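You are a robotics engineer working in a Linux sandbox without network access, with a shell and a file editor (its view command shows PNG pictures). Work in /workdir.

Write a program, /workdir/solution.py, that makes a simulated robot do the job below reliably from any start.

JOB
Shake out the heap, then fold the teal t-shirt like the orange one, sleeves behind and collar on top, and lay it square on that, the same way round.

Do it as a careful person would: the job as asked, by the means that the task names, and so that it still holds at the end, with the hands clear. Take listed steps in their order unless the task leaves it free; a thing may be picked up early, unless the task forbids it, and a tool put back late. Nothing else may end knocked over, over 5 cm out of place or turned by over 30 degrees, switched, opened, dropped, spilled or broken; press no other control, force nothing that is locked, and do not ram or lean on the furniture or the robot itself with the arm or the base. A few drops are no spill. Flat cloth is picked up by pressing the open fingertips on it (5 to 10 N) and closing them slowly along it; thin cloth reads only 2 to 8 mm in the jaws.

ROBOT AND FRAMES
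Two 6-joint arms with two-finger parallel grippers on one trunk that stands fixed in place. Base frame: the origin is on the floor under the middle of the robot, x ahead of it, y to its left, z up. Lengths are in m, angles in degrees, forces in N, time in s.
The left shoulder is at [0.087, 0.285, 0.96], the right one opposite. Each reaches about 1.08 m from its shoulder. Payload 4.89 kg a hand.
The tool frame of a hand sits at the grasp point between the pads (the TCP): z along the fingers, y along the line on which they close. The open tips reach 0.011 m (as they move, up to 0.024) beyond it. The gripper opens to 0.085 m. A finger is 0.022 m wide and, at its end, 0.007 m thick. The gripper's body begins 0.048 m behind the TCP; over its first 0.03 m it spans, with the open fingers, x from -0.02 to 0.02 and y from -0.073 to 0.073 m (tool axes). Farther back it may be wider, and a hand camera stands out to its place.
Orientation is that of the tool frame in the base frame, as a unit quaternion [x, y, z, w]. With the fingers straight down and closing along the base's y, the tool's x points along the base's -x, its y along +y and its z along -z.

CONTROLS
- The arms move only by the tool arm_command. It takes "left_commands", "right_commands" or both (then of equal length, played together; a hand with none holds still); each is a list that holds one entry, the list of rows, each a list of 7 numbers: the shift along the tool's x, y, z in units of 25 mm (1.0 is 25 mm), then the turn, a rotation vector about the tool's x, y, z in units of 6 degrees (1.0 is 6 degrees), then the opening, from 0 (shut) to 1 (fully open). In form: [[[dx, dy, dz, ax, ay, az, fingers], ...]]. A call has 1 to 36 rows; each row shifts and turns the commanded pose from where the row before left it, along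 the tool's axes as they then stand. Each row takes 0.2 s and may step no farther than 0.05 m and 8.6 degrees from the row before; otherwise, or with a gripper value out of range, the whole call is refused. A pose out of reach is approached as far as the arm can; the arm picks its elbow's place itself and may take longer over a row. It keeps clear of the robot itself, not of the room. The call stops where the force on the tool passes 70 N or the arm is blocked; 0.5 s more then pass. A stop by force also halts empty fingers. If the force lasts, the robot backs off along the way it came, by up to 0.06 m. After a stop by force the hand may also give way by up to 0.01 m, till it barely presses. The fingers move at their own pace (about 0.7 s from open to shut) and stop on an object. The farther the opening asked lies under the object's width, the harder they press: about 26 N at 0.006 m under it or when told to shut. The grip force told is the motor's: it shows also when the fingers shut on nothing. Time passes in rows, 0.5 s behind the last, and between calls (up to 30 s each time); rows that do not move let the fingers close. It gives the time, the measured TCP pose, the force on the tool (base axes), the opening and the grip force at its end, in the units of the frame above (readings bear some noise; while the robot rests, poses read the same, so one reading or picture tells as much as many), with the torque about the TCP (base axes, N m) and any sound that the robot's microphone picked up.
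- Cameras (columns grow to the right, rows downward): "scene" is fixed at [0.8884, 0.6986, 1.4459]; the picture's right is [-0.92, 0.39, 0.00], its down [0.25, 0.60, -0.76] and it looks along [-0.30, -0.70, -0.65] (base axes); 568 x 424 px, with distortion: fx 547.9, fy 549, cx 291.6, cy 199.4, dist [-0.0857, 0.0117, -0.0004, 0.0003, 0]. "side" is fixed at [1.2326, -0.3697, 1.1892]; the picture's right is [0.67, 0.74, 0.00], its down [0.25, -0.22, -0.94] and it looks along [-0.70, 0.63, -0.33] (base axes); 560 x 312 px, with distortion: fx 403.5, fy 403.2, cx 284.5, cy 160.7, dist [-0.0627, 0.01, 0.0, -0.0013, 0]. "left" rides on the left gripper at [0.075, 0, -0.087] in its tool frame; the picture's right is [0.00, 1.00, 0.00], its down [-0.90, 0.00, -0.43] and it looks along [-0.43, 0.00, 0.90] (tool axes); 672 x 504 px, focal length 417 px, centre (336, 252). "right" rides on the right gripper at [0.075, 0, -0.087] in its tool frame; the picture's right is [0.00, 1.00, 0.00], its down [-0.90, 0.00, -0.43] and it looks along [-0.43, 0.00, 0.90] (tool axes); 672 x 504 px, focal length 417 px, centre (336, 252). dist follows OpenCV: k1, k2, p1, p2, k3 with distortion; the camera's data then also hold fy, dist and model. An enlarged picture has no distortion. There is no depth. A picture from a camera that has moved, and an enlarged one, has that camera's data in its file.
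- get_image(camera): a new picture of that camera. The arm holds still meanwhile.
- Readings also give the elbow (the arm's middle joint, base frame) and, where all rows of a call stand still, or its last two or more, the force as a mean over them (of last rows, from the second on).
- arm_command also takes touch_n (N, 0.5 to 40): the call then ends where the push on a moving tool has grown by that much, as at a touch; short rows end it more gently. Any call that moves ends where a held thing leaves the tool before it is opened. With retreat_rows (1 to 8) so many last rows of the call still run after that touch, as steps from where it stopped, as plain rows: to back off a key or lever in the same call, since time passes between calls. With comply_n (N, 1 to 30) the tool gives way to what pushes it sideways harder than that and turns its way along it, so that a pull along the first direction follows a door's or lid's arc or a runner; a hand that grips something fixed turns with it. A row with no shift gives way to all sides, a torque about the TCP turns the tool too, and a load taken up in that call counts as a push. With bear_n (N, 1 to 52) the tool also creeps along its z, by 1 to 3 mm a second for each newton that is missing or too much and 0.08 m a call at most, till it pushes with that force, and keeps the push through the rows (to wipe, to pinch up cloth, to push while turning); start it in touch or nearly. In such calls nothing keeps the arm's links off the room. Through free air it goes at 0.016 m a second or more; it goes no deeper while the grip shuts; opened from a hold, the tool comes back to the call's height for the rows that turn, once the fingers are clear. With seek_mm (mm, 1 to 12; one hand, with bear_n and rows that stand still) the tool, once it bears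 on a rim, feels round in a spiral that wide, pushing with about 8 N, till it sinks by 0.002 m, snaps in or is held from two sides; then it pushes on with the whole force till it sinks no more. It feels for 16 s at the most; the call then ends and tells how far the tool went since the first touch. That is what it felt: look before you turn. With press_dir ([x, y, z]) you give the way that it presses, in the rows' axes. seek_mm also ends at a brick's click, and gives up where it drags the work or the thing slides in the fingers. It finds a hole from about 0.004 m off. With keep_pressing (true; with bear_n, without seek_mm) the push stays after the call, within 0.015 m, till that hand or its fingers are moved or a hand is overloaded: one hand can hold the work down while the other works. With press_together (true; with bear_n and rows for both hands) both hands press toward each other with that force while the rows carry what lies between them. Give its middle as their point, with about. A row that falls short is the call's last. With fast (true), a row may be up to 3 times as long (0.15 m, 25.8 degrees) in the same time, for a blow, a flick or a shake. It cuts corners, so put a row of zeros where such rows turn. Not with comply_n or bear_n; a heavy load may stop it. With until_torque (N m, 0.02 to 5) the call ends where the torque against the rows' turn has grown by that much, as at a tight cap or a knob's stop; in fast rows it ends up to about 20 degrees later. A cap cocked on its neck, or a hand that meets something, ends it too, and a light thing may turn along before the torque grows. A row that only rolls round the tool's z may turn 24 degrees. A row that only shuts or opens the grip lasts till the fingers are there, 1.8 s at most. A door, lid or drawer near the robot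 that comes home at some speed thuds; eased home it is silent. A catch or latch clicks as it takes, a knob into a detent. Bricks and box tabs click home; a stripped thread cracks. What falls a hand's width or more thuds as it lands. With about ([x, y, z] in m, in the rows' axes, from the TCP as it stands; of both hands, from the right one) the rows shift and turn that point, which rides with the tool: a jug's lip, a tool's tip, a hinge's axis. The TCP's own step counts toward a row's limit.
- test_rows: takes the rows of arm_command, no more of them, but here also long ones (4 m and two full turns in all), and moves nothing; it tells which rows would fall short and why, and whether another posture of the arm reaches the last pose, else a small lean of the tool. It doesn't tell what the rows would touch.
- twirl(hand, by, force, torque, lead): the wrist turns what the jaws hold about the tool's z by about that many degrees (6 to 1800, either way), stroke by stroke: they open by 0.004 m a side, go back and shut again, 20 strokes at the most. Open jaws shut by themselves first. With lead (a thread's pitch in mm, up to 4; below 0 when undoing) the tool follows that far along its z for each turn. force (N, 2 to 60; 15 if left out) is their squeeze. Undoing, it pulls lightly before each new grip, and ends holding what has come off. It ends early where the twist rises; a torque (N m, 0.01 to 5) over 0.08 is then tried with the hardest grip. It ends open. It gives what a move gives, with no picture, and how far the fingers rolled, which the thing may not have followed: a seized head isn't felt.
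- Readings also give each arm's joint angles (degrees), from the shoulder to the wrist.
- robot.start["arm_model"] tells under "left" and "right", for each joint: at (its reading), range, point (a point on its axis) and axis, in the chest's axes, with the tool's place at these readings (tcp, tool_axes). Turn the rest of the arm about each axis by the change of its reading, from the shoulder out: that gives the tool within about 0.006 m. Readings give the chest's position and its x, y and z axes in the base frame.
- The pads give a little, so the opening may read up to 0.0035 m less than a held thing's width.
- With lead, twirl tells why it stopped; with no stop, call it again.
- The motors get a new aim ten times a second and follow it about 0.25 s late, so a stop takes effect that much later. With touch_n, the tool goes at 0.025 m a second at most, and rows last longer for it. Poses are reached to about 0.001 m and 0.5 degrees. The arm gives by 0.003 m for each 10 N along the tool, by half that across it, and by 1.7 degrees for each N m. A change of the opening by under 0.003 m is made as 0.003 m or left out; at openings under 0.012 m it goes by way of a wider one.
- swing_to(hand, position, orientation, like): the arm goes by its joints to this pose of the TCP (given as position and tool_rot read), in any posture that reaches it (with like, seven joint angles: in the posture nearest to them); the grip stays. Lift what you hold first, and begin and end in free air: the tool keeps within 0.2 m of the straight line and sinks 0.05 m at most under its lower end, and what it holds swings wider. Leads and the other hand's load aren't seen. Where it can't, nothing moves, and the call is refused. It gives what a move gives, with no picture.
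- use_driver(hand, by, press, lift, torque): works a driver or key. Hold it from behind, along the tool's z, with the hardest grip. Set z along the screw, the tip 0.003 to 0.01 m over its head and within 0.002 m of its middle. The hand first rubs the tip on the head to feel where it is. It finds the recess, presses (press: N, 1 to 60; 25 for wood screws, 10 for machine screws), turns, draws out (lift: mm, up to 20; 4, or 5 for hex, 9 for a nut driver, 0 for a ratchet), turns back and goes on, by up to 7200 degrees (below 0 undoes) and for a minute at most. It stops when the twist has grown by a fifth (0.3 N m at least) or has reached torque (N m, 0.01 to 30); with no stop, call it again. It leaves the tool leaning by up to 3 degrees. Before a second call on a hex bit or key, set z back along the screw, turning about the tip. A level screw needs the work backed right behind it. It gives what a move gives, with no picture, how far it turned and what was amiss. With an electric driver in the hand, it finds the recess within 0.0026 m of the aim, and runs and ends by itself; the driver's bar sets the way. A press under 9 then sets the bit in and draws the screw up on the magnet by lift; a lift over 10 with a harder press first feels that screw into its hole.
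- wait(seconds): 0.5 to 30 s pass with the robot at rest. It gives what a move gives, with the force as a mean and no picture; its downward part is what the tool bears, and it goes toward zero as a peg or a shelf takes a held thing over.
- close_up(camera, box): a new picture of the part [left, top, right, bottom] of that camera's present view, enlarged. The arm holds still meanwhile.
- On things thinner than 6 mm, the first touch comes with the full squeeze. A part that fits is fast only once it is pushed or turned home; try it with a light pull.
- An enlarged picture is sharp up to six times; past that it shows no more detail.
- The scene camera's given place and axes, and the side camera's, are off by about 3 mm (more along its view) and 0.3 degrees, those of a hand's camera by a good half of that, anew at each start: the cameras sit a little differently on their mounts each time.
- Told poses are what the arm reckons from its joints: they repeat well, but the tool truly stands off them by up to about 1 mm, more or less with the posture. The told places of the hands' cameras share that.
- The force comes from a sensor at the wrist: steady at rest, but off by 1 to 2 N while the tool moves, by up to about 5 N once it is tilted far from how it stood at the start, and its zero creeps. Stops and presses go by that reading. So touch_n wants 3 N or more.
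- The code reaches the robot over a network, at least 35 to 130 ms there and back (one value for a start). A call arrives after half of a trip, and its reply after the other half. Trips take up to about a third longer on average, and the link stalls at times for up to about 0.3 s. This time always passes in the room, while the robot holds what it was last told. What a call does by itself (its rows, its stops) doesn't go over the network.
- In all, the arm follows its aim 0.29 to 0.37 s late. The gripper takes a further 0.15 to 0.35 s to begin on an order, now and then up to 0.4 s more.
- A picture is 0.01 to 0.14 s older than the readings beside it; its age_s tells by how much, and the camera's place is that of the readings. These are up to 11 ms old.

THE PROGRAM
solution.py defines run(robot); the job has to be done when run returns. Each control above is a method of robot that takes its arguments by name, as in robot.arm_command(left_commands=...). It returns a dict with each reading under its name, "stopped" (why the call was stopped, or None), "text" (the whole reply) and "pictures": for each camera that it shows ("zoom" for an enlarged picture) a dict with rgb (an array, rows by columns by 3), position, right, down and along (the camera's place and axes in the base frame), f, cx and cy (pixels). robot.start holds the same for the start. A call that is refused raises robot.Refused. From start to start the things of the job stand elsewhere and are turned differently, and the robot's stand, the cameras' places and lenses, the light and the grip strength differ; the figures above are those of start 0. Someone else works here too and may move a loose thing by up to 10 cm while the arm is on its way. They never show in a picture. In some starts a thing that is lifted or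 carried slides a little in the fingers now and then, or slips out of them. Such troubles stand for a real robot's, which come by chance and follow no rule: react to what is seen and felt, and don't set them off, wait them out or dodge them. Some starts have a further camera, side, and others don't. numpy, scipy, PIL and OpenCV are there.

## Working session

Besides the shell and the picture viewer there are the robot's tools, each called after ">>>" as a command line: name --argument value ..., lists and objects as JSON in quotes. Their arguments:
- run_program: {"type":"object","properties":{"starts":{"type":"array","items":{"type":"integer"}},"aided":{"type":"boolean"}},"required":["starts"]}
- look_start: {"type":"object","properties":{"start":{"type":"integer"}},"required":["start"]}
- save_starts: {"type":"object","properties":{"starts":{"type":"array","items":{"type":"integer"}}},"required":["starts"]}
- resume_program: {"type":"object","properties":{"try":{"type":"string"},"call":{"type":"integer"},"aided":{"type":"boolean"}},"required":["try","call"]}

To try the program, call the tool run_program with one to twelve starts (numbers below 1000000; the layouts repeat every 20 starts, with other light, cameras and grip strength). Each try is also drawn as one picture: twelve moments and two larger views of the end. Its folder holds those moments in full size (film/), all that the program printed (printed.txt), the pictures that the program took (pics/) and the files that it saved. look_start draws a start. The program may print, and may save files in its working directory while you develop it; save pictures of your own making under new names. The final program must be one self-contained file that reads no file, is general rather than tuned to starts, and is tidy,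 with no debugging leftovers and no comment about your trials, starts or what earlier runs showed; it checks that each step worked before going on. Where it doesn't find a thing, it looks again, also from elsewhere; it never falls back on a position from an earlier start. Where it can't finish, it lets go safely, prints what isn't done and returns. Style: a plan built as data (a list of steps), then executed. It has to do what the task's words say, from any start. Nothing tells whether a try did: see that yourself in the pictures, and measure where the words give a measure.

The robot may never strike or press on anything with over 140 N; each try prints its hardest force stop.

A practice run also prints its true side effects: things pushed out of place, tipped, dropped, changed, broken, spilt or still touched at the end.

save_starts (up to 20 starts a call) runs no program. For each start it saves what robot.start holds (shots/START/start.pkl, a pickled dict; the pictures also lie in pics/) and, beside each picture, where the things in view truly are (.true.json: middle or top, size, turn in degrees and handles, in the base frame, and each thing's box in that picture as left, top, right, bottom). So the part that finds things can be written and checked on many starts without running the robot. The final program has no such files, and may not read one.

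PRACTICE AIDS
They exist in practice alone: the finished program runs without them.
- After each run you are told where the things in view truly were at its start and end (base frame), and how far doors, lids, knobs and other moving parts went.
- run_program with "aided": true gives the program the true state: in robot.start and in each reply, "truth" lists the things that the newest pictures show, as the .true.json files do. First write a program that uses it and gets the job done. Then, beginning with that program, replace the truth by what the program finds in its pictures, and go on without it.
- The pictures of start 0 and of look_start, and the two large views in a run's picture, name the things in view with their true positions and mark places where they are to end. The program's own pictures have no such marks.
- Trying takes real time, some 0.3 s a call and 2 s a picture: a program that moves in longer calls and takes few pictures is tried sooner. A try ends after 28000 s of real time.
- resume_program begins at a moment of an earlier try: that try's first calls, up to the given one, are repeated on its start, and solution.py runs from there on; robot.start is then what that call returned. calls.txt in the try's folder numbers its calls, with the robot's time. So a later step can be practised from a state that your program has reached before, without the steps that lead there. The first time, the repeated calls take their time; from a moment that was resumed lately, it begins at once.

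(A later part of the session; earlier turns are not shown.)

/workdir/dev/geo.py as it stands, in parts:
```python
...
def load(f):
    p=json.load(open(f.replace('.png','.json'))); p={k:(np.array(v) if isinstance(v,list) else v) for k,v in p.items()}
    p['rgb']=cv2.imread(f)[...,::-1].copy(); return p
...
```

```bash
cd /workdir; cat dev/hooks.py dev/e5.py dev/looks.py dev/mont.py dev/mk.sh; cat mine/t5.py
```

```text
# ---- dev hooks
import time, json, traceback
_log = open('log.txt', 'w')
def note(*a): print(*a, file=_log, flush=True)
class TimeUp(Exception): pass
class Spy:
    limit = 1e9
    def __init__(s, r): s._r = r; s.start = r.start; s.Refused = r.Refused; s.n = 0; s.t0 = time.time(); s.clock = 0
    def __getattr__(s, name):
        def call(**kw):
            if s.clock > s.limit: raise TimeUp()
            o = getattr(s._r, name)(**kw); s.n += 1
            who = '.'.join([f.name for f in traceback.extract_stack()[:-1] if f.name not in ('move', 'picture', '<module>', 'go')][-2:])
            if 'clock' in o:
                s.clock = o['clock']
                f = lambda h: '%d,%d,%d o%.1f F%d,%d,%d' % (*np.round(np.array(o[h+'_position'])*1000), o[h+'_opening']*1000, *np.round(o[h+'_wrist_force']))
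                extra = [l for l in o['text'].split('\n') if not any(l.startswith(k) for k in ('clock', 'left', 'right', 'chest'))]
                note('%d %.1f/%.0f %s | L %s | R %s %s' % (s.n, o['clock'], time.time()-s.t0, who, f('left'), f('right'), (o['stopped'] or ' '.join(extra))[:150]))
            else:
                t = [t for t in o.get('truth') or [] if 'teal' in t['name']]
                note(s.n, who, 'PIC', kw.get('camera'), [t[0].get(k) for k in ('own_corners', 'neck', 'top_z', 'lies_open')] if t else '')
                for c, p in o.get('pictures', {}).items():
                    n = 'c%03d_%s_%s' % (s.n, who, c)
                    cv2.imwrite(n + '.png', p['rgb'][..., ::-1])
                    json.dump({k: (v.tolist() if hasattr(v, 'tolist') else v) for k, v in p.items() if k != 'rgb'}, open(n + '.json', 'w'))
            return o
        return call
_fit = View.fit
def _f(self, *a):
    r = _fit(self, *a); note('    fit', r.origin.round(3), r.turn, r.side, round(r.misfit*1000, 1), 'area', round(self.area, 3), 'print', len(self.chest_print)); return r
View.fit = _f
_tip = lowest_tip
def lowest_tip(*a):
    r = _tip(*a); note('    tip', r.round(3)); return r
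HOMES = [[0.516, 0.375, 1.05, 0.554, -0.086, 1.052], [0.501, 0.359, 0.99, 0.559, -0.039, 1.053], [0.671, 0.399, 1.031, 0.643, -0.073, 0.99], [0.611, 0.515, 0.998, 0.543, -0.137, 1.063], [0.513, 0.444, 1.059, 0.559, -0.045, 1.068], [0.608, 0.376, 1.036, 0.643, -0.077, 0.998], [0.498, 0.427, 1.048, 0.613, -0.089, 1.031], [0.642, 0.418, 0.998, 0.628, -0.141, 0.989], [0.539, 0.395, 0.978, 0.553, -0.091, 1.005], [0.636, 0.48, 0.974, 0.594, -0.07, 0.999], [0.524, 0.362, 1.063, 0.609, -0.075, 1.006], [0.67, 0.442, 1.047, 0.542, -0.143, 1.023], [0.548, 0.332, 0.986, 0.559, -0.045, 1.012], [0.522, 0.319, 0.975, 0.641, -0.087, 0.979], [0.499, 0.443, 0.989, 0.558, -0.05, 1.036], [0.52, 0.392, 1.046, 0.556, -0.07, 1.053], [0.622, 0.392, 1.016, 0.557, -0.061, 0.998], [0.626, 0.448, 1.057, 0.559, -0.04, 1.075], [0.61, 0.452, 0.995, 0.556, -0.075, 1.048], [0.64, 0.479, 1.042, 0.556, -0.071, 1.013]]
def layout(robot): return int(np.argmin(np.linalg.norm(np.array(HOMES)-[*robot.start['left_position'], *robot.start['right_position']], axis=1)))

VARS = {
 2:  (0, .10,  'corner', 2, 'edge'),
 5:  (1, .10,  'across', 2, 'scoop'),
 7:  (0, .085, 'corner', 1, 'edge'),
 9:  (1, .085, 'across', 2, 'collar'),
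 11: (1, .10,  'corner', 2, 'scoop'),
 13: (0, .10,  'across', 2, 'edge'),
 14: (1, .085, 'corner', 1, 'scoop'),
 15: (1, .10,  'corner', 2, 'collar'),
 19: (0, .085, 'across', 1, 'collar'),
 0:  (1, .085, 'corner', 2, 'edge'),
 4:  (0, .10,  'corner', 2, 'scoop'),
 6:  (1, .10,  'across', 1, 'edge')}
VAR = {}
def run(robot):
    k = layout(robot)
    VAR.update(zip(('tight', 'hem_u', 'hem_pinch', 'half', 'carry'), VARS[k]), fold_v=0.228, heap=(0.105, 0.06) if k in (4, 6) else (0.085, OPEN))
    note(k, VAR)
    robot = Spy(robot); robot.limit = 200; j = Job(robot)
    try:
        j.find_pile()
        for n in range(2):
            try:
                j.open_heap(); break
            except Trouble as e:
                note('TROUBLE', e); j.let_go(*HANDS, gap=OPEN)
        j.spread(NEAR, shake=True)
        for n in range(3):
            if j.view.face_up:
                try:
                    j.flat_side(); break
                except Trouble as e:
                    note('TROUBLE', e)
            j.spread(FAR)
        j.fold_first_side(); j.fold_second_side(); j.fold_in_half(); j.lay_on_pile()
    except (Trouble, TimeUp) as e:
        note('TROUBLE', repr(e))
"""python3 dev/looks.py run starts... : one row per start of the overhead looks (skip first n with -n)"""
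import sys,glob,cv2,numpy as np
a=sys.argv[1:]; skip=1; out='mine/m.png'; sc=0.7
while a[0].startswith('-'):
    if a[0]=='-n': skip=int(a[1])
    if a[0]=='-o': out=a[1]
    if a[0]=='-s': sc=float(a[1])
    a=a[2:]
rows=[]
for s in a[1:]:
    fs=[f for f in sorted(glob.glob(f'runs/{a[0]}_start{s}/c*look_left.png'))][skip:]
    ims=[]
    for f in fs:
        im=cv2.resize(cv2.imread(f)[20:350,150:520],None,fx=sc,fy=sc,interpolation=cv2.INTER_AREA)
        cv2.putText(im,s+' '+f.split('/')[-1][1:18],(2,11),0,0.4,(0,255,255),1); ims.append(im)
    if ims: rows.append(np.hstack(ims))
W=max(r.shape[1] for r in rows); packed=[]
for r in rows:
    if packed and packed[-1].shape[1]+r.shape[1]<=W: packed[-1]=np.hstack([packed[-1],r])
    else: packed.append(r)
cv2.imwrite(out,np.vstack([np.pad(r,((0,0),(0,W-r.shape[1]),(0,0))) for r in packed]))
import sys, cv2, numpy as np
# mont.py out cols width files...
out, cols, w = sys.argv[1], int(sys.argv[2]), int(sys.argv[3])
ims=[]
for f in sys.argv[4:]:
    im=cv2.imread(f); h=int(w*0.75); s=min(w/im.shape[1],h/im.shape[0]); im=cv2.resize(im,None,fx=s,fy=s,interpolation=cv2.INTER_AREA)
    c=np.zeros((h,w,3),np.uint8); c[:im.shape[0],:im.shape[1]]=im[:h,:w]
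    cv2.putText(c,'/'.join(f.split('/')[-3:]).replace('pics/','').replace('.png',''),(4,14),0,0.45,(0,255,255),1); ims.append(c)
while len(ims)%cols: ims.append(np.zeros_like(ims[0]))
cv2.imwrite(out,np.vstack([np.hstack(ims[i:i+cols]) for i in range(0,len(ims),cols)]))
#!/bin/bash
cd /workdir; cat "$@" > solution.py; python3 -m py_compile solution.py && echo built
import sys,os; sys.path.insert(0,'/workdir/dev'); os.makedirs('/tmp/t',exist_ok=True); os.chdir('/tmp/t')
import stub,geo,numpy as np,cv2
G={}; exec(open('/workdir/solution.py').read(),G); G['_log']=sys.stdout
k=int(sys.argv[1])
L=lambda s,c: geo.load(f'/workdir/runs/006_start{s}/{c}.png')
tips=iter([[.76,.05,1.2]]*3+[[.72,.18,.98]]*9)
G['lowest_tip']=lambda p,h: np.array(next(tips))
def synth(poly,x,y,face):
    p=dict(L(11,'c021_left')); im=np.full_like(p['rgb'],150)
    def fill(P,c):
        P=np.array(P)*[1,-1]+[x,y]; cv2.fillPoly(im,[np.round(geo.project(p,np.c_[P,np.full(len(P),.744)])[0]).astype(np.int32)],c)
    fill(poly,(40,120,105))
    if face: fill([[-.03,.13],[.03,.13],[.03,.19],[-.03,.19]],(230,230,220))
    p['rgb']=im; return p
half=[[.03,.012],G['COLLAR'],G['CUFF_TOP'],G['CUFF_LOW'],G['ARMPIT'],G['HEM']]; half=np.array(half)
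full=np.vstack([half,half[::-1]*[-1,1]])
one=np.vstack([half,[[-.1,.465],[-.105,.03],[-.059,0],[-.03,.012]]])
strip=[[.03,.012],[.059,0],[.108,.03],[.082,.465],[-.1,.465],[-.105,.03],[-.059,0],[-.03,.012]]
bundle=[[.03,.012],[.059,0],[.108,.03],[.1,.225],[-.1,.225],[-.105,.03],[-.059,0],[-.03,.012]]
seq=iter([L(11,'c002_left'),L(11,'c004_left'),L(11,'c021_left'),synth(full,.745,.365,0),synth(full,.745,.365,1),synth(one,.715,.365,0),synth(strip,.715,.365,0),synth(bundle,.715,.365,0),L(11,'c002_left')])
def pics(c,s):
    if c=='left' and s.r['left_position'][2]>1.3 and abs(s.r['left_position'][0]-.655)<.01: return next(seq)
    return L(11,'c002_left')
G['run'](stub.Stub(pics,k))
```

```bash
cd /workdir; ls runs/007_start5 | head -80; tail -32 runs/007_start5/log.txt; tail -25 runs/007_start5/calls.txt
```

```text
c002_run.find_pile_left.json
c002_run.find_pile_left.png
c004_open_heap.look_left.json
c004_open_heap.look_left.png
c008_open_heap.take_lowest_left.json
c008_open_heap.take_lowest_left.png
c010_open_heap.take_lowest_left.json
c010_open_heap.take_lowest_left.png
c012_open_heap.take_lowest_left.json
c012_open_heap.take_lowest_left.png
c016_open_heap.take_lowest_right.json
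c016_open_heap.take_lowest_right.png
c018_open_heap.take_lowest_right.json
c018_open_heap.take_lowest_right.png
c023_open_heap.look_left.json
c023_open_heap.look_left.png
c029_spread.lift_and_lay_scene.json
c029_spread.lift_and_lay_scene.png
c033_lift_and_lay.look_left.json
c033_lift_and_lay.look_left.png
c038_spread.lift_and_lay_scene.json
c038_spread.lift_and_lay_scene.png
c042_lift_and_lay.look_left.json
c042_lift_and_lay.look_left.png
c047_fold_first_side.lift_and_lay_scene.json
c047_fold_first_side.lift_and_lay_scene.png
c051_lift_and_lay.look_left.json
c051_lift_and_lay.look_left.png
c055_fold_second_side.fold_over_scene.json
c055_fold_second_side.fold_over_scene.png
c058_fold_over.look_left.json
c058_fold_over.look_left.png
c062_fold_in_half.fold_over_scene.json
c062_fold_in_half.fold_over_scene.png
c065_fold_over.look_left.json
c065_fold_over.look_left.png
c068_run.lay_on_pile_scene.json
c068_run.lay_on_pile_scene.png
c070_run.lay_on_pile_right.json
c070_run.lay_on_pile_right.png
c071_run.lay_on_pile_scene.json
c071_run.lay_on_pile_scene.png
c073_run.lay_on_pile_scene.json
c073_run.lay_on_pile_scene.png
c076_run.lay_on_pile_left.json
c076_run.lay_on_pile_left.png
c077_run.lay_on_pile_scene.json
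c077_run.lay_on_pile_scene.png
calls.txt
film
film.png
log.txt
pics
printed.txt
solution.py
51 lift_and_lay.look PIC left [[[0.875, -0.114, 0.742], [0.678, -0.113, 0.75], [0.768, 0.258, 0.753], [0.965, 0.247, 0.744]], [0.711, 0.356, 0.742], 0.764, 0.76]
    fit [0.697 0.364] 273 1 4.0 area 0.134 print 0
    flat [0.102, 0.501, 92.541, -88.373, 0.705, 0.361, 0.134]
    near edge [np.float64(-0.101), np.float64(-0.101), np.float64(-0.105), np.float64(-0.108), np.float64(-0.108), np.float64(-0.109)]
52 124.9/1734 fold_second_side.pinch | L 917,210,765 o42.5 F1,1,1 | R 859,-97,767 o34.4 F0,0,1 
53 127.8/1761 fold_second_side.pinch | L 897,210,766 o4.1 F3,0,8 | R 844,-97,767 o4.1 F1,0,7 
54 130.7/1798 fold_second_side.fold_over | L 727,216,780 o4.1 F0,-1,1 | R 756,-93,780 o3.7 F0,1,3 
55 fold_second_side.fold_over PIC scene [[[0.779, -0.111, 0.755], [0.682, -0.114, 0.75], [0.77, 0.26, 0.747], [0.774, 0.246, 0.761]], [0.712, 0.356, 0.742], 0.782, 0.53]
56 132.8/1816 fold_over.let_go | L 709,216,850 o30.0 F0,0,0 | R 738,-93,850 o29.6 F0,0,3 
57 134.9/1819 fold_over.look | L 653,159,1315 o84.7 F0,-1,0 | R 550,-200,1000 o84.7 F0,0,1 
58 fold_over.look PIC left [[[0.769, -0.111, 0.752], [0.682, -0.114, 0.75], [0.77, 0.261, 0.747], [0.774, 0.248, 0.764]], [0.712, 0.356, 0.742], 0.777, 0.53]
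    strip [0.707, 0.12, 88.627, 0.474, 0.207]
59 137.6/1827 fold_in_half.pinch | L 775,-82,770 o42.5 F0,0,1 | R 631,-91,772 o42.9 F0,0,3 
60 140.4/1860 fold_in_half.pinch | L 776,-62,770 o4.4 F0,-2,6 | R 634,-70,769 o4.4 F1,-1,7 
61 144.5/1912 fold_in_half.fold_over | L 786,313,777 o4.4 F-2,-4,13 | R 639,328,779 o4.4 F1,0,4 
62 fold_in_half.fold_over PIC scene [[[0.78, 0.301, 0.752], [0.688, 0.304, 0.758], [0.771, 0.261, 0.744], [0.774, 0.258, 0.75]], [0.711, 0.356, 0.742], 0.785, 0.25]
63 146.6/1940 fold_over.let_go | L 786,313,848 o30.3 F0,0,1 | R 619,324,847 o30.3 F0,0,3 
64 149.2/1950 fold_over.look | L 655,162,1314 o85.1 F1,-1,1 | R 552,-201,997 o85.1 F-1,0,1 
65 fold_over.look PIC left [[[0.772, 0.313, 0.788], [0.693, 0.31, 0.768], [0.77, 0.255, 0.745], [0.773, 0.252, 0.753]], [0.711, 0.35, 0.742], 0.798, 0.25]
    bundle [0.71, 0.243, 88.127, 0.22, 0.209]
66 152.8/1955 run.lay_on_pile | L 708,120,780 o59.9 F2,1,-1 | R 552,-201,997 o85.1 F0,1,1 
67 155.9/1983 run.lay_on_pile | L 707,148,768 o5.2 F2,0,0 | R 552,-201,997 o85.1 F0,1,1 
68 run.lay_on_pile PIC scene [[[0.772, 0.32, 0.788], [0.693, 0.311, 0.768], [0.771, 0.253, 0.745], [0.774, 0.249, 0.753]], [0.711, 0.349, 0.742], 0.8, 0.24]
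69 161.9/2058 run.lay_on_pile | L 711,304,1039 o4.8 F0,-1,0 | R 594,-80,980 o85.1 F3,2,0 
70 run.lay_on_pile PIC right [[[0.791, 0.311, 0.792], [0.704, 0.294, 0.801], [0.749, 0.298, 0.913], [0.758, 0.313, 0.922]], [0.712, 0.307, 0.819], 1.041, 0.09]
71 run.lay_on_pile PIC scene [[[0.792, 0.311, 0.792], [0.703, 0.297, 0.801], [0.748, 0.299, 0.913], [0.758, 0.313, 0.922]], [0.71, 0.309, 0.819], 1.041, 0.09]
72 168.0/2156 run.lay_on_pile | L 652,605,814 o4.4 F1,0,1 | R 593,-79,980 o85.1 F4,2,0 
73 run.lay_on_pile PIC scene [[[0.849, 0.741, 0.784], [0.877, 0.623, 0.811], [0.757, 0.678, 0.812], [0.765, 0.672, 0.799]], [0.854, 0.637, 0.817], 0.846, 0.24]
74 170.0/2176 lay_on_pile.let_go | L 626,601,876 o30.0 F1,0,1 | R 593,-79,980 o85.1 F4,2,0 
75 172.9/2181 run.lay_on_pile | L 655,560,1315 o85.1 F1,-1,1 | R 594,-79,981 o85.1 F4,2,0 
76 run.lay_on_pile PIC left [[[0.848, 0.741, 0.783], [0.876, 0.623, 0.81], [0.757, 0.679, 0.811], [0.764, 0.672, 0.798]], [0.855, 0.642, 0.816], 0.843, 0.24]
77 run.lay_on_pile PIC scene [[[0.848, 0.741, 0.783], [0.876, 0.623, 0.81], [0.757, 0.679, 0.811], [0.764, 0.672, 0.798]], [0.855, 0.642, 0.816], 0.843, 0.24]
53 127.8 s arm_command
54 130.7 s arm_command
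55 130.7 s get_image
56 132.8 s arm_command
57 134.9 s arm_command
58 135.0 s get_image
59 137.6 s arm_command
60 140.4 s arm_command
61 144.5 s arm_command
62 144.6 s get_image
63 146.6 s arm_command
64 149.2 s arm_command
65 149.3 s get_image
66 152.8 s arm_command
67 155.9 s arm_command
68 156.0 s get_image
69 161.9 s arm_command
70 162.0 s get_image
71 162.1 s get_image
72 168.0 s arm_command
73 168.1 s get_image
74 170.0 s arm_command
75 172.9 s arm_command
76 173.0 s get_image
77 173.1 s get_image
```

View /workdir/start0/pics/000_scene.png

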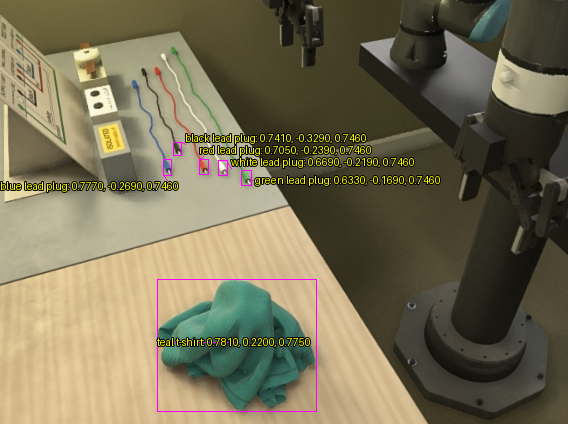

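```bash
cd /workdir; R=runs/007_start5; python3 dev/mont.py mine/m.png 3 560 $R/c002*.png $R/c058*.png $R/c062*.png $R/c065*.png $R/c068*.png $R/c070*.png $R/c071*.png $R/c076*.png runs/007_start13/*lay_on_pile_left.png; cat shots/5/*scene.true.json 2>/dev/null | head -60; ls shots/5 shots/5/pics
```

```text
shots/5:
pics
start.pkl

shots/5/pics:
000_left.json
000_left.png
000_left.true.json
000_right.json
000_right.png
000_right.true.json
000_scene.json
000_scene.png
000_scene.true.json
000_side.json
000_side.png
000_side.true.json
```

View /workdir/mine/m.png

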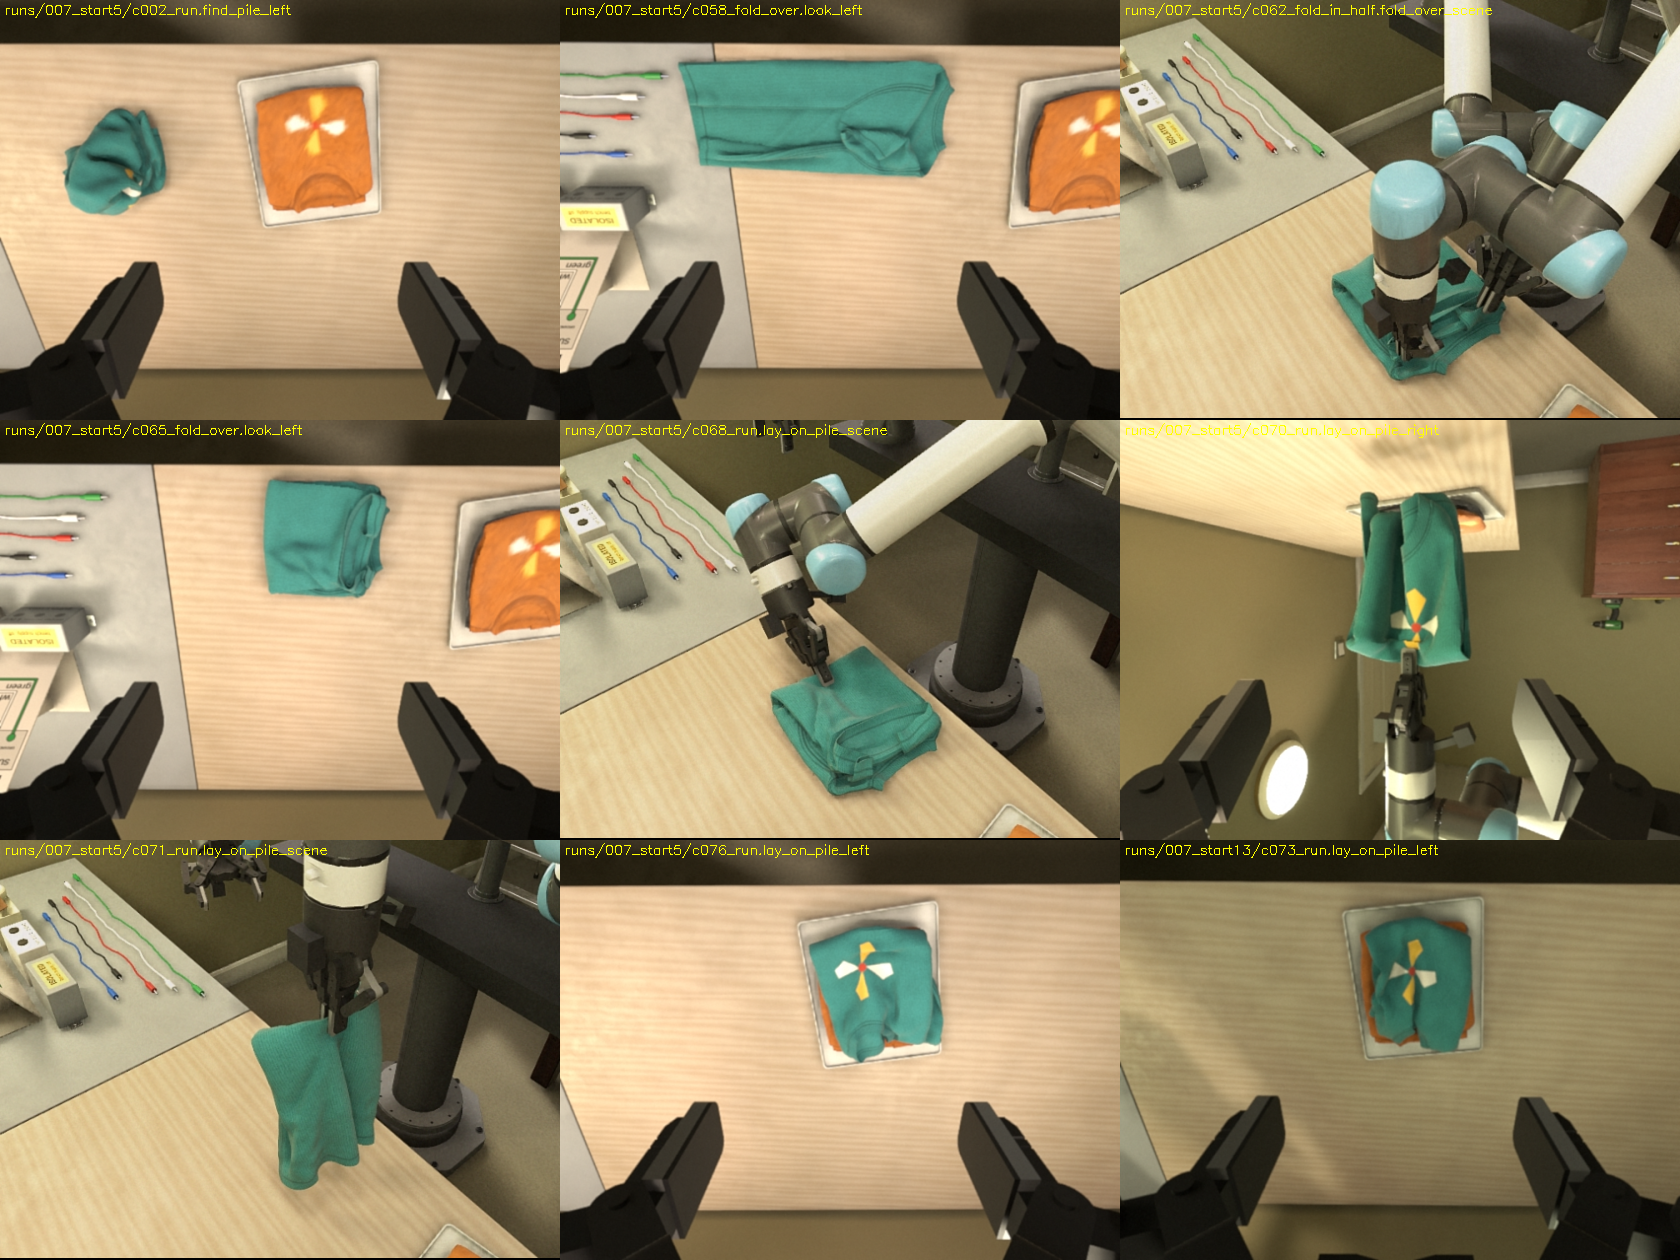

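```bash
cd /workdir; python3 - <<'E'
import json,glob,numpy as np
seen=False
for k in range(20):
    th={}
    for f in glob.glob(f'shots/{k}/pics/*.true.json'):
        d=json.load(open(f))
        for t in (d if isinstance(d,list) else d.get('things',d)):
            th[t['name']]=t
    if not seen:
        for n,t in th.items():
            if 'lead' not in n: print(t)
        seen=True
    print(k,[ (n,t.get('position') or t.get('top') or t.get('middle'),t.get('turn')) for n,t in th.items() if 'orange' in n or 'tray' in n or 'pile' in n])
E
cat dev/kin.py dev/stub.py dev/geo.py
```

```text
{'name': 'teal t-shirt', 'centre': [0.781, 0.22, 0.775], 'corners': [[0.683, 0.286, 0.75], [0.743, 0.135, 0.75], [0.89, 0.152, 0.744], [0.809, 0.32, 0.746]], 'top_z': 0.868, 'own_corners': [[0.862, 0.215, 0.742], [0.786, 0.197, 0.741], [0.764, 0.318, 0.741], [0.842, 0.147, 0.744]], 'lies_open': 0.17, 'neck': [0.69, 0.273, 0.741], 'box': [127, 298, 299, 462]}
{'name': 'folded orange t-shirt', 'centre': [0.784, 0.542, 0.775], 'size': [0.215, 0.244, 0.021], 'yaw': -102.0, 'tilt': 0, 'foot_top_z': [0.765, 0.785], 'box': [376, 295, 599, 464]}
{'name': 'folded grey t-shirt', 'centre': [0.788, 0.545, 0.754], 'size': [0.215, 0.244, 0.021], 'yaw': -103.0, 'tilt': 0, 'foot_top_z': [0.744, 0.765], 'box': [375, 287, 590, 425]}
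{'name': 'laundry tray', 'centre': [0.788, 0.542, 0.746], 'size': [0.25, 0.3, 0.012], 'yaw': -102.0, 'tilt': 0, 'foot_top_z': [0.74, 0.752], 'box': [345, 243, 630, 473]}
0 [('folded orange t-shirt', None, None), ('laundry tray', None, None)]
1 [('folded orange t-shirt', None, None), ('laundry tray', None, None)]
2 [('folded orange t-shirt', None, None), ('laundry tray', None, None)]
3 [('folded orange t-shirt', None, None), ('laundry tray', None, None)]
4 [('folded orange t-shirt', None, None), ('laundry tray', None, None)]
5 [('folded orange t-shirt', None, None), ('laundry tray', None, None)]
6 [('folded orange t-shirt', None, None)]
7 [('folded orange t-shirt', None, None), ('laundry tray', None, None)]
8 [('folded orange t-shirt', None, None), ('laundry tray', None, None)]
9 [('folded orange t-shirt', None, None), ('laundry tray', None, None)]
10 []
11 [('folded orange t-shirt', None, None), ('laundry tray', None, None)]
12 [('folded orange t-shirt', None, None), ('laundry tray', None, None)]
13 [('folded orange t-shirt', None, None), ('laundry tray', None, None)]
14 [('folded orange t-shirt', None, None), ('laundry tray', None, None)]
15 [('folded orange t-shirt', None, None)]
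16 [('folded orange t-shirt', None, None), ('laundry tray', None, None)]
17 [('folded orange t-shirt', None, None), ('laundry tray', None, None)]
18 [('folded orange t-shirt', None, None), ('laundry tray', None, None)]
19 [('folded orange t-shirt', None, None), ('laundry tray', None, None)]
import numpy as np, pickle
from scipy.spatial.transform import Rotation as Rot
from scipy.optimize import least_squares
M = pickle.load(open('/workdir/shots/0/start.pkl','rb'))['arm_model']
IDX=[0,1,3,4,5,6]
def fk(h,q,pts=False):
    m=M[h]; R=np.eye(3); t=np.zeros(3); P=[]
    for i,a in zip(IDX,q):
        ax=np.array(m['axis'][i]); p=np.array(m['point'][i]); P.append(R@p+t+[0,0,.96])
        Q=Rot.from_rotvec(ax/np.linalg.norm(ax)*np.radians(a-m['at'][i])).as_matrix()
        t=t+R@(p-Q@p); R=R@Q
    out=R@np.array(m['tcp'])+t+[0,0,.96], R@np.array(m['tool_axes']).T
    return (out,P) if pts else out
def ik(h,p,R,q0=None):
    m=M[h]; lo,hi=np.array(m['range'])[IDX].T
    q0=np.array(m['at'])[IDX] if q0 is None else q0
    def f(q):
        a,A=fk(h,q); return np.r_[a-p,0.2*Rot.from_matrix(A@R.T).as_rotvec()]
    r=least_squares(f,np.clip(q0,lo+.01,hi-.01),bounds=(lo,hi)); return r.x,np.linalg.norm(r.fun)
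"""kinematic stub: checks row limits, reach and joint ranges"""
import numpy as np, pickle, sys
sys.path.insert(0,'/workdir/dev')
from scipy.spatial.transform import Rotation as Rot
import kin
class Stub:
    class Refused(Exception): pass
    def __init__(s, pics, start=0):
        s.start=pickle.load(open(f'/workdir/shots/{start}/start.pkl','rb')); s.r=dict(s.start); s.pics=pics; s.t=0
        s.q={h:np.array(s.start[h+'_joint angles'])[kin.IDX] for h in('left','right')}
    def arm_command(s,**kw):
        fast=kw.get('fast'); segs={}
        n=max(len(kw.get(h+'_commands',[[]])[0]) for h in('left','right'))
        for i in range(n):
          for h in('left','right'):
            p=np.array(s.r[h+'_position']); R=Rot.from_quat(s.r[h+'_tool_rot']).as_matrix()
            if h+'_commands' in kw:
                rows=kw[h+'_commands'][0]; assert len(rows)==n<=36; row=np.array(rows[i]); assert np.isfinite(row).all()
                assert np.linalg.norm(row[:3])*.025<=(.15 if fast else .05)+1e-6 and np.linalg.norm(row[3:6])*6<=(25.8 if fast else 8.6),row
                p=p+R@row[:3]*.025; R=R@Rot.from_rotvec(row[3:6]*6,degrees=True).as_matrix()
                q,e=kin.ik(h,p,R,s.q[h])
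                if e>2e-3: print('   !! reach',h,i,p.round(3),round(e,4),q.round())
                if np.abs(q-s.q[h]).max()>40: print('   !! jump',h,i,p.round(3),(q-s.q[h]).round())
                s.q[h]=q; s.r[h+'_position']=p.tolist(); s.r[h+'_tool_rot']=Rot.from_matrix(R).as_quat().tolist(); s.r[h+'_opening']=max(row[6]*.085,.003)
                cam=p+R@[.075,0,-.087]
                if cam[2]<.775 and cam[0]>.56: print('   !! camera low',h,cam.round(3))
            P=kin.fk(h,s.q[h],True)[1]
            L=[(P[2],P[3],.045),(P[3],P[4],.05),(P[4],P[5]+(P[5]-p)/np.linalg.norm(P[5]-p)*.1,.048),(p-R[:,2]*.085,p-R[:,2]*.28,.045),(p+R@[0,-.03,-.05],p+R@[0,.03,-.05],.025),(p+R@[.075,0,-.087],p+R@[.06,0,-.1],.028),(p,p-R[:,2]*.05,.015)]
            segs[h]=[(np.linspace(a,b,8),r) for a,b,r in L]
          d=min((np.linalg.norm(a[:,None]-b[None],axis=2).min()-ra-rb,i1,i2) for i1,(a,ra) in enumerate(segs['left']) for i2,(b,rb) in enumerate(segs['right']))
          if d[0]<.03: print('   !! arms near',i,round(d[0],3),d[1:],np.round(s.r['left_position'],2),np.round(s.r['right_position'],2))
        s.t+=n*.2+.6; s.r.update(clock=s.t,stopped=None,text=''); return dict(s.r)
    def get_image(s,camera): return {'pictures':{camera:s.pics(camera,s)}}
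import json, numpy as np, cv2
def load(f):
    p=json.load(open(f.replace('.png','.json'))); p={k:(np.array(v) if isinstance(v,list) else v) for k,v in p.items()}
    p['rgb']=cv2.imread(f)[...,::-1].copy(); return p
def project(p,X):
    d=np.asarray(X,float)-p['position']; z=d@p['along']; x=d@p['right']/z; y=d@p['down']/z
    if 'dist' in p:
        k1,k2,p1,p2,k3=p['dist']; r=x*x+y*y; s=1+k1*r+k2*r*r+k3*r**3
        x,y=x*s+2*p1*x*y+p2*(r+2*x*x), y*s+p1*(r+2*y*y)+2*p2*x*y
    return np.stack([p['cx']+p['f']*x,p['cy']+p.get('fy',p['f'])*y],-1),z
def ortho(p,z,x0=0.4,x1=1.35,y0=-0.35,y1=0.85,res=0.0015):
    xs=np.arange(x1,x0,-res); ys=np.arange(y1,y0,-res)
    X=np.stack(np.broadcast_arrays(xs[:,None],ys[None],z),-1)
    uv,d=project(p,X); uv[d<0.02]=-1
    return cv2.remap(p['rgb'],uv[...,0].astype('f4'),uv[...,1].astype('f4'),cv2.INTER_LINEAR)
def grid(im,x1=1.35,y1=0.85,res=0.0015,step=0.1):
    im=im.copy()
    for x in np.arange(0,1.5,step):
        r=int(round((x1-x)/res)); cv2.line(im,(0,r),(im.shape[1],r),(255,255,255),1); cv2.putText(im,'%.2f'%x,(0,r-2),0,0.4,(255,0,0),1)
    for y in np.arange(-0.5,1,step):
        c=int(round((y1-y)/res)); cv2.line(im,(c,0),(c,im.shape[0]),(255,255,255),1); cv2.putText(im,'%.2f'%y,(c+2,12),0,0.4,(255,0,0),1)
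    return im
```

```bash
cd /workdir; python3 - <<'E'
import json,glob,numpy as np
for k in range(20):
    th={}
    for f in glob.glob(f'shots/{k}/pics/*.true.json'):
        d=json.load(open(f))
        for t in (d if isinstance(d,list) else d.get('things',d)):
            th[t['name']]=t
    t=th.get('folded orange t-shirt')
    if not t: print(k); continue
    c=np.array(t['centre'][:2]); a=np.radians(t['yaw']+90); A=np.array([np.cos(a),np.sin(a)]); L=np.array([-A[1],A[0]])
    r=lambda al,ac: np.linalg.norm(c+al*A+ac*L-[.06,-.42])
    print(k,t['centre'],t['size'],t['yaw']+90,t['foot_top_z'],'r near-right %.3f far-right %.3f near-mid %.3f'%(r(-.11,-.09),r(.11,-.09),r(-.11,0)),[n for n in th if 'folded' in n and 'orange' not in n])
E
```

```text
0 [0.784, 0.542, 0.775] [0.215, 0.244, 0.021] -12.0 [0.765, 0.785] r near-right 1.078 far-right 1.177 near-mid 1.162 ['folded grey t-shirt']
1 [0.777, 0.54, 0.775] [0.215, 0.244, 0.021] -6.0 [0.765, 0.785] r near-right 1.066 far-right 1.185 near-mid 1.146 ['folded grey t-shirt']
2 [0.767, 0.633, 0.775] [0.215, 0.244, 0.021] 12.0 [0.765, 0.785] r near-right 1.127 far-right 1.292 near-mid 1.192 ['folded grey t-shirt']
3 [0.781, 0.591, 0.775] [0.215, 0.244, 0.021] 5.0 [0.765, 0.785] r near-right 1.102 far-right 1.253 near-mid 1.173 ['folded grey t-shirt']
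4 [0.794, 0.573, 0.775] [0.215, 0.244, 0.021] -20.0 [0.765, 0.785] r near-right 1.120 far-right 1.187 near-mid 1.208 ['folded grey t-shirt']
5 [0.766, 0.626, 0.775] [0.215, 0.244, 0.021] 9.0 [0.765, 0.785] r near-right 1.121 far-right 1.279 near-mid 1.190 ['folded grey t-shirt']
6 [0.79, 0.581, 0.775] [0.215, 0.244, 0.021] 17.0 [0.765, 0.785] r near-right 1.097 far-right 1.280 near-mid 1.153 ['folded grey t-shirt']
7 [0.788, 0.628, 0.775] [0.215, 0.244, 0.021] -26.0 [0.765, 0.785] r near-right 1.174 far-right 1.210 near-mid 1.264 ['folded grey t-shirt']
8 [0.805, 0.593, 0.775] [0.215, 0.244, 0.021] 8.0 [0.765, 0.785] r near-right 1.116 far-right 1.278 near-mid 1.183 ['folded grey t-shirt']
9 [0.79, 0.661, 0.775] [0.215, 0.244, 0.021] -9.0 [0.765, 0.785] r near-right 1.178 far-right 1.277 near-mid 1.262 ['folded grey t-shirt']
10
11 [0.786, 0.628, 0.775] [0.215, 0.244, 0.021] -13.0 [0.765, 0.785] r near-right 1.153 far-right 1.239 near-mid 1.238 ['folded grey t-shirt']
12 [0.78, 0.591, 0.775] [0.215, 0.244, 0.021] -20.0 [0.765, 0.785] r near-right 1.128 far-right 1.191 near-mid 1.216 ['folded grey t-shirt']
13 [0.758, 0.591, 0.775] [0.215, 0.244, 0.021] 7.0 [0.765, 0.785] r near-right 1.088 far-right 1.242 near-mid 1.158 ['folded grey t-shirt']
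14 [0.786, 0.61, 0.775] [0.215, 0.244, 0.021] 12.0 [0.765, 0.785] r near-right 1.118 far-right 1.287 near-mid 1.182 ['folded grey t-shirt']
15 [0.787, 0.584, 0.775] [0.215, 0.244, 0.021] -10.0 [0.765, 0.785] r near-right 1.112 far-right 1.215 near-mid 1.196 ['folded grey t-shirt']
16 [0.791, 0.628, 0.775] [0.215, 0.244, 0.021] 21.0 [0.765, 0.785] r near-right 1.136 far-right 1.325 near-mid 1.188 ['folded grey t-shirt']
17 [0.788, 0.551, 0.775] [0.215, 0.244, 0.021] -13.0 [0.765, 0.785] r near-right 1.089 far-right 1.184 near-mid 1.173 ['folded grey t-shirt']
18 [0.785, 0.611, 0.775] [0.215, 0.244, 0.021] -18.0 [0.765, 0.785] r near-right 1.145 far-right 1.214 near-mid 1.233 ['folded grey t-shirt']
19 [0.803, 0.536, 0.775] [0.215, 0.244, 0.021] 28.0 [0.765, 0.785] r near-right 1.074 far-right 1.281 near-mid 1.111 ['folded grey t-shirt']
```

```bash
cd /workdir; cp solution.py dev/solution_batch2.py; cat > solution.py <<'E'
import time, os
def run(robot):
    print(time.strftime('%X'), robot.start.get('clock'), list(robot.start)[:40], os.getcwd())
    robot.wait(seconds=3)
    print(time.strftime('%X'))
E
```

```text
(no output)
```

>>> resume_program --try "007_start5" --call 3

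```text
start 5: the program ran to its end; ended at 7 s after 1 calls; force stops 0; side effects: none; picture: runs/008_start5/film.png
truly, at the start (base frame, m): teal t-shirt middle [0.799, 0.24, 0.775], its own corners (two of the hem, then the upper outer ends) [[0.718, 0.245, 0.742], [0.794, 0.263, 0.741], [0.816, 0.142, 0.741], [0.738, 0.313, 0.744]], the middle of its top edge [0.89, 0.187, 0.741], 17% lying open; green lead plug middle [0.633, -0.169, 0.746], turned -1.0 degrees; white lead plug middle [0.669, -0.219, 0.746], turned -1.0 degrees; red lead plug middle [0.705, -0.239, 0.746], turned -1.0 degrees; blue lead plug middle [0.777, -0.269, 0.746], turned -1.0 degrees; black lead plug middle [0.741, -0.329, 0.746], turned -1.0 degrees; folded orange t-shirt middle [0.766, 0.626, 0.775], turned -81.0 degrees; folded grey t-shirt middle [0.769, 0.63, 0.754], turned -83.0 degrees; laundry tray middle [0.77, 0.627, 0.746], turned -82.0 degrees
truly, at the end (base frame, m): teal t-shirt middle [0.799, 0.24, 0.775], its own corners (two of the hem, then the upper outer ends) [[0.718, 0.245, 0.742], [0.794, 0.263, 0.741], [0.816, 0.142, 0.741], [0.738, 0.313, 0.744]], the middle of its top edge [0.89, 0.187, 0.741], 17% lying open; green lead plug middle [0.633, -0.169, 0.746], turned -1.0 degrees; white lead plug middle [0.669, -0.219, 0.746], turned -1.0 degrees; red lead plug middle [0.705, -0.239, 0.746], turned -1.0 degrees; black lead plug middle [0.741, -0.329, 0.746], turned -1.0 degrees; blue lead plug middle [0.777, -0.269, 0.746], turned -1.0 degrees
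22:33:59 3.3 ['stopped', 'text', 'clock', 'left_position', 'left_tool_rot', 'left_wrist_force', 'left_wrist_torque', 'left_opening', 'left_gripper_force', 'left_joint angles', 'left_elbow', 'right_position', 'right_tool_rot', 'right_wrist_force', 'right_wrist_torque', 'right_opening', 'right_gripper_force', 'right_joint angles', 'right_elbow', "left joints allow a turn about the tool's z of", "right joints allow a turn about the tool's z of", 'chest position', 'chest axes', 'pictures', 'arm_model'] /workdir/runs/008_start5
22:34:01
```

>>> resume_program --try "007_start13" --call 3

```text
start 13: the program ran to its end; ended at 7 s after 1 calls; force stops 0; side effects: none; picture: runs/009_start13/film.png
truly, at the start (base frame, m): teal t-shirt middle [0.799, 0.24, 0.775], its own corners (two of the hem, then the upper outer ends) [[0.718, 0.245, 0.742], [0.794, 0.263, 0.741], [0.816, 0.142, 0.741], [0.738, 0.313, 0.744]], the middle of its top edge [0.89, 0.187, 0.741], 17% lying open; green lead plug middle [0.633, -0.169, 0.746], turned -1.0 degrees; white lead plug middle [0.669, -0.219, 0.746], turned -1.0 degrees; red lead plug middle [0.705, -0.239, 0.746], turned -1.0 degrees; blue lead plug middle [0.777, -0.269, 0.746], turned -1.0 degrees; black lead plug middle [0.741, -0.329, 0.746], turned -1.0 degrees; folded orange t-shirt middle [0.758, 0.591, 0.775], turned -83.0 degrees; folded grey t-shirt middle [0.761, 0.595, 0.754], turned -85.0 degrees; laundry tray middle [0.762, 0.593, 0.746], turned -84.0 degrees
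truly, at the end (base frame, m): teal t-shirt middle [0.799, 0.24, 0.775], its own corners (two of the hem, then the upper outer ends) [[0.718, 0.245, 0.742], [0.794, 0.263, 0.741], [0.816, 0.142, 0.741], [0.738, 0.313, 0.744]], the middle of its top edge [0.89, 0.187, 0.741], 17% lying open; green lead plug middle [0.633, -0.169, 0.746], turned -1.0 degrees; white lead plug middle [0.669, -0.219, 0.746], turned -1.0 degrees; red lead plug middle [0.705, -0.239, 0.746], turned -1.0 degrees; black lead plug middle [0.741, -0.329, 0.746], turned -1.0 degrees; blue lead plug middle [0.777, -0.269, 0.746], turned -1.0 degrees
22:34:53 3.7 ['stopped', 'text', 'clock', 'left_position', 'left_tool_rot', 'left_wrist_force', 'left_wrist_torque', 'left_opening', 'left_gripper_force', 'left_joint angles', 'left_elbow', 'right_position', 'right_tool_rot', 'right_wrist_force', 'right_wrist_torque', 'right_opening', 'right_gripper_force', 'right_joint angles', 'right_elbow', "left joints allow a turn about the tool's z of", "right joints allow a turn about the tool's z of", 'chest position', 'chest axes', 'pictures', 'arm_model'] /workdir/runs/009_start13
22:34:56
```

```bash
cd /workdir; cat runs/00[89]*/printed.txt
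```

```text
22:33:59 3.3 ['stopped', 'text', 'clock', 'left_position', 'left_tool_rot', 'left_wrist_force', 'left_wrist_torque', 'left_opening', 'left_gripper_force', 'left_joint angles', 'left_elbow', 'right_position', 'right_tool_rot', 'right_wrist_force', 'right_wrist_torque', 'right_opening', 'right_gripper_force', 'right_joint angles', 'right_elbow', "left joints allow a turn about the tool's z of", "right joints allow a turn about the tool's z of", 'chest position', 'chest axes', 'pictures', 'arm_model'] /workdir/runs/008_start5
22:34:01
22:34:53 3.7 ['stopped', 'text', 'clock', 'left_position', 'left_tool_rot', 'left_wrist_force', 'left_wrist_torque', 'left_opening', 'left_gripper_force', 'left_joint angles', 'left_elbow', 'right_position', 'right_tool_rot', 'right_wrist_force', 'right_wrist_torque', 'right_opening', 'right_gripper_force', 'right_joint angles', 'right_elbow', "left joints allow a turn about the tool's z of", "right joints allow a turn about the tool's z of", 'chest position', 'chest axes', 'pictures', 'arm_model'] /workdir/runs/009_start13
22:34:56
```

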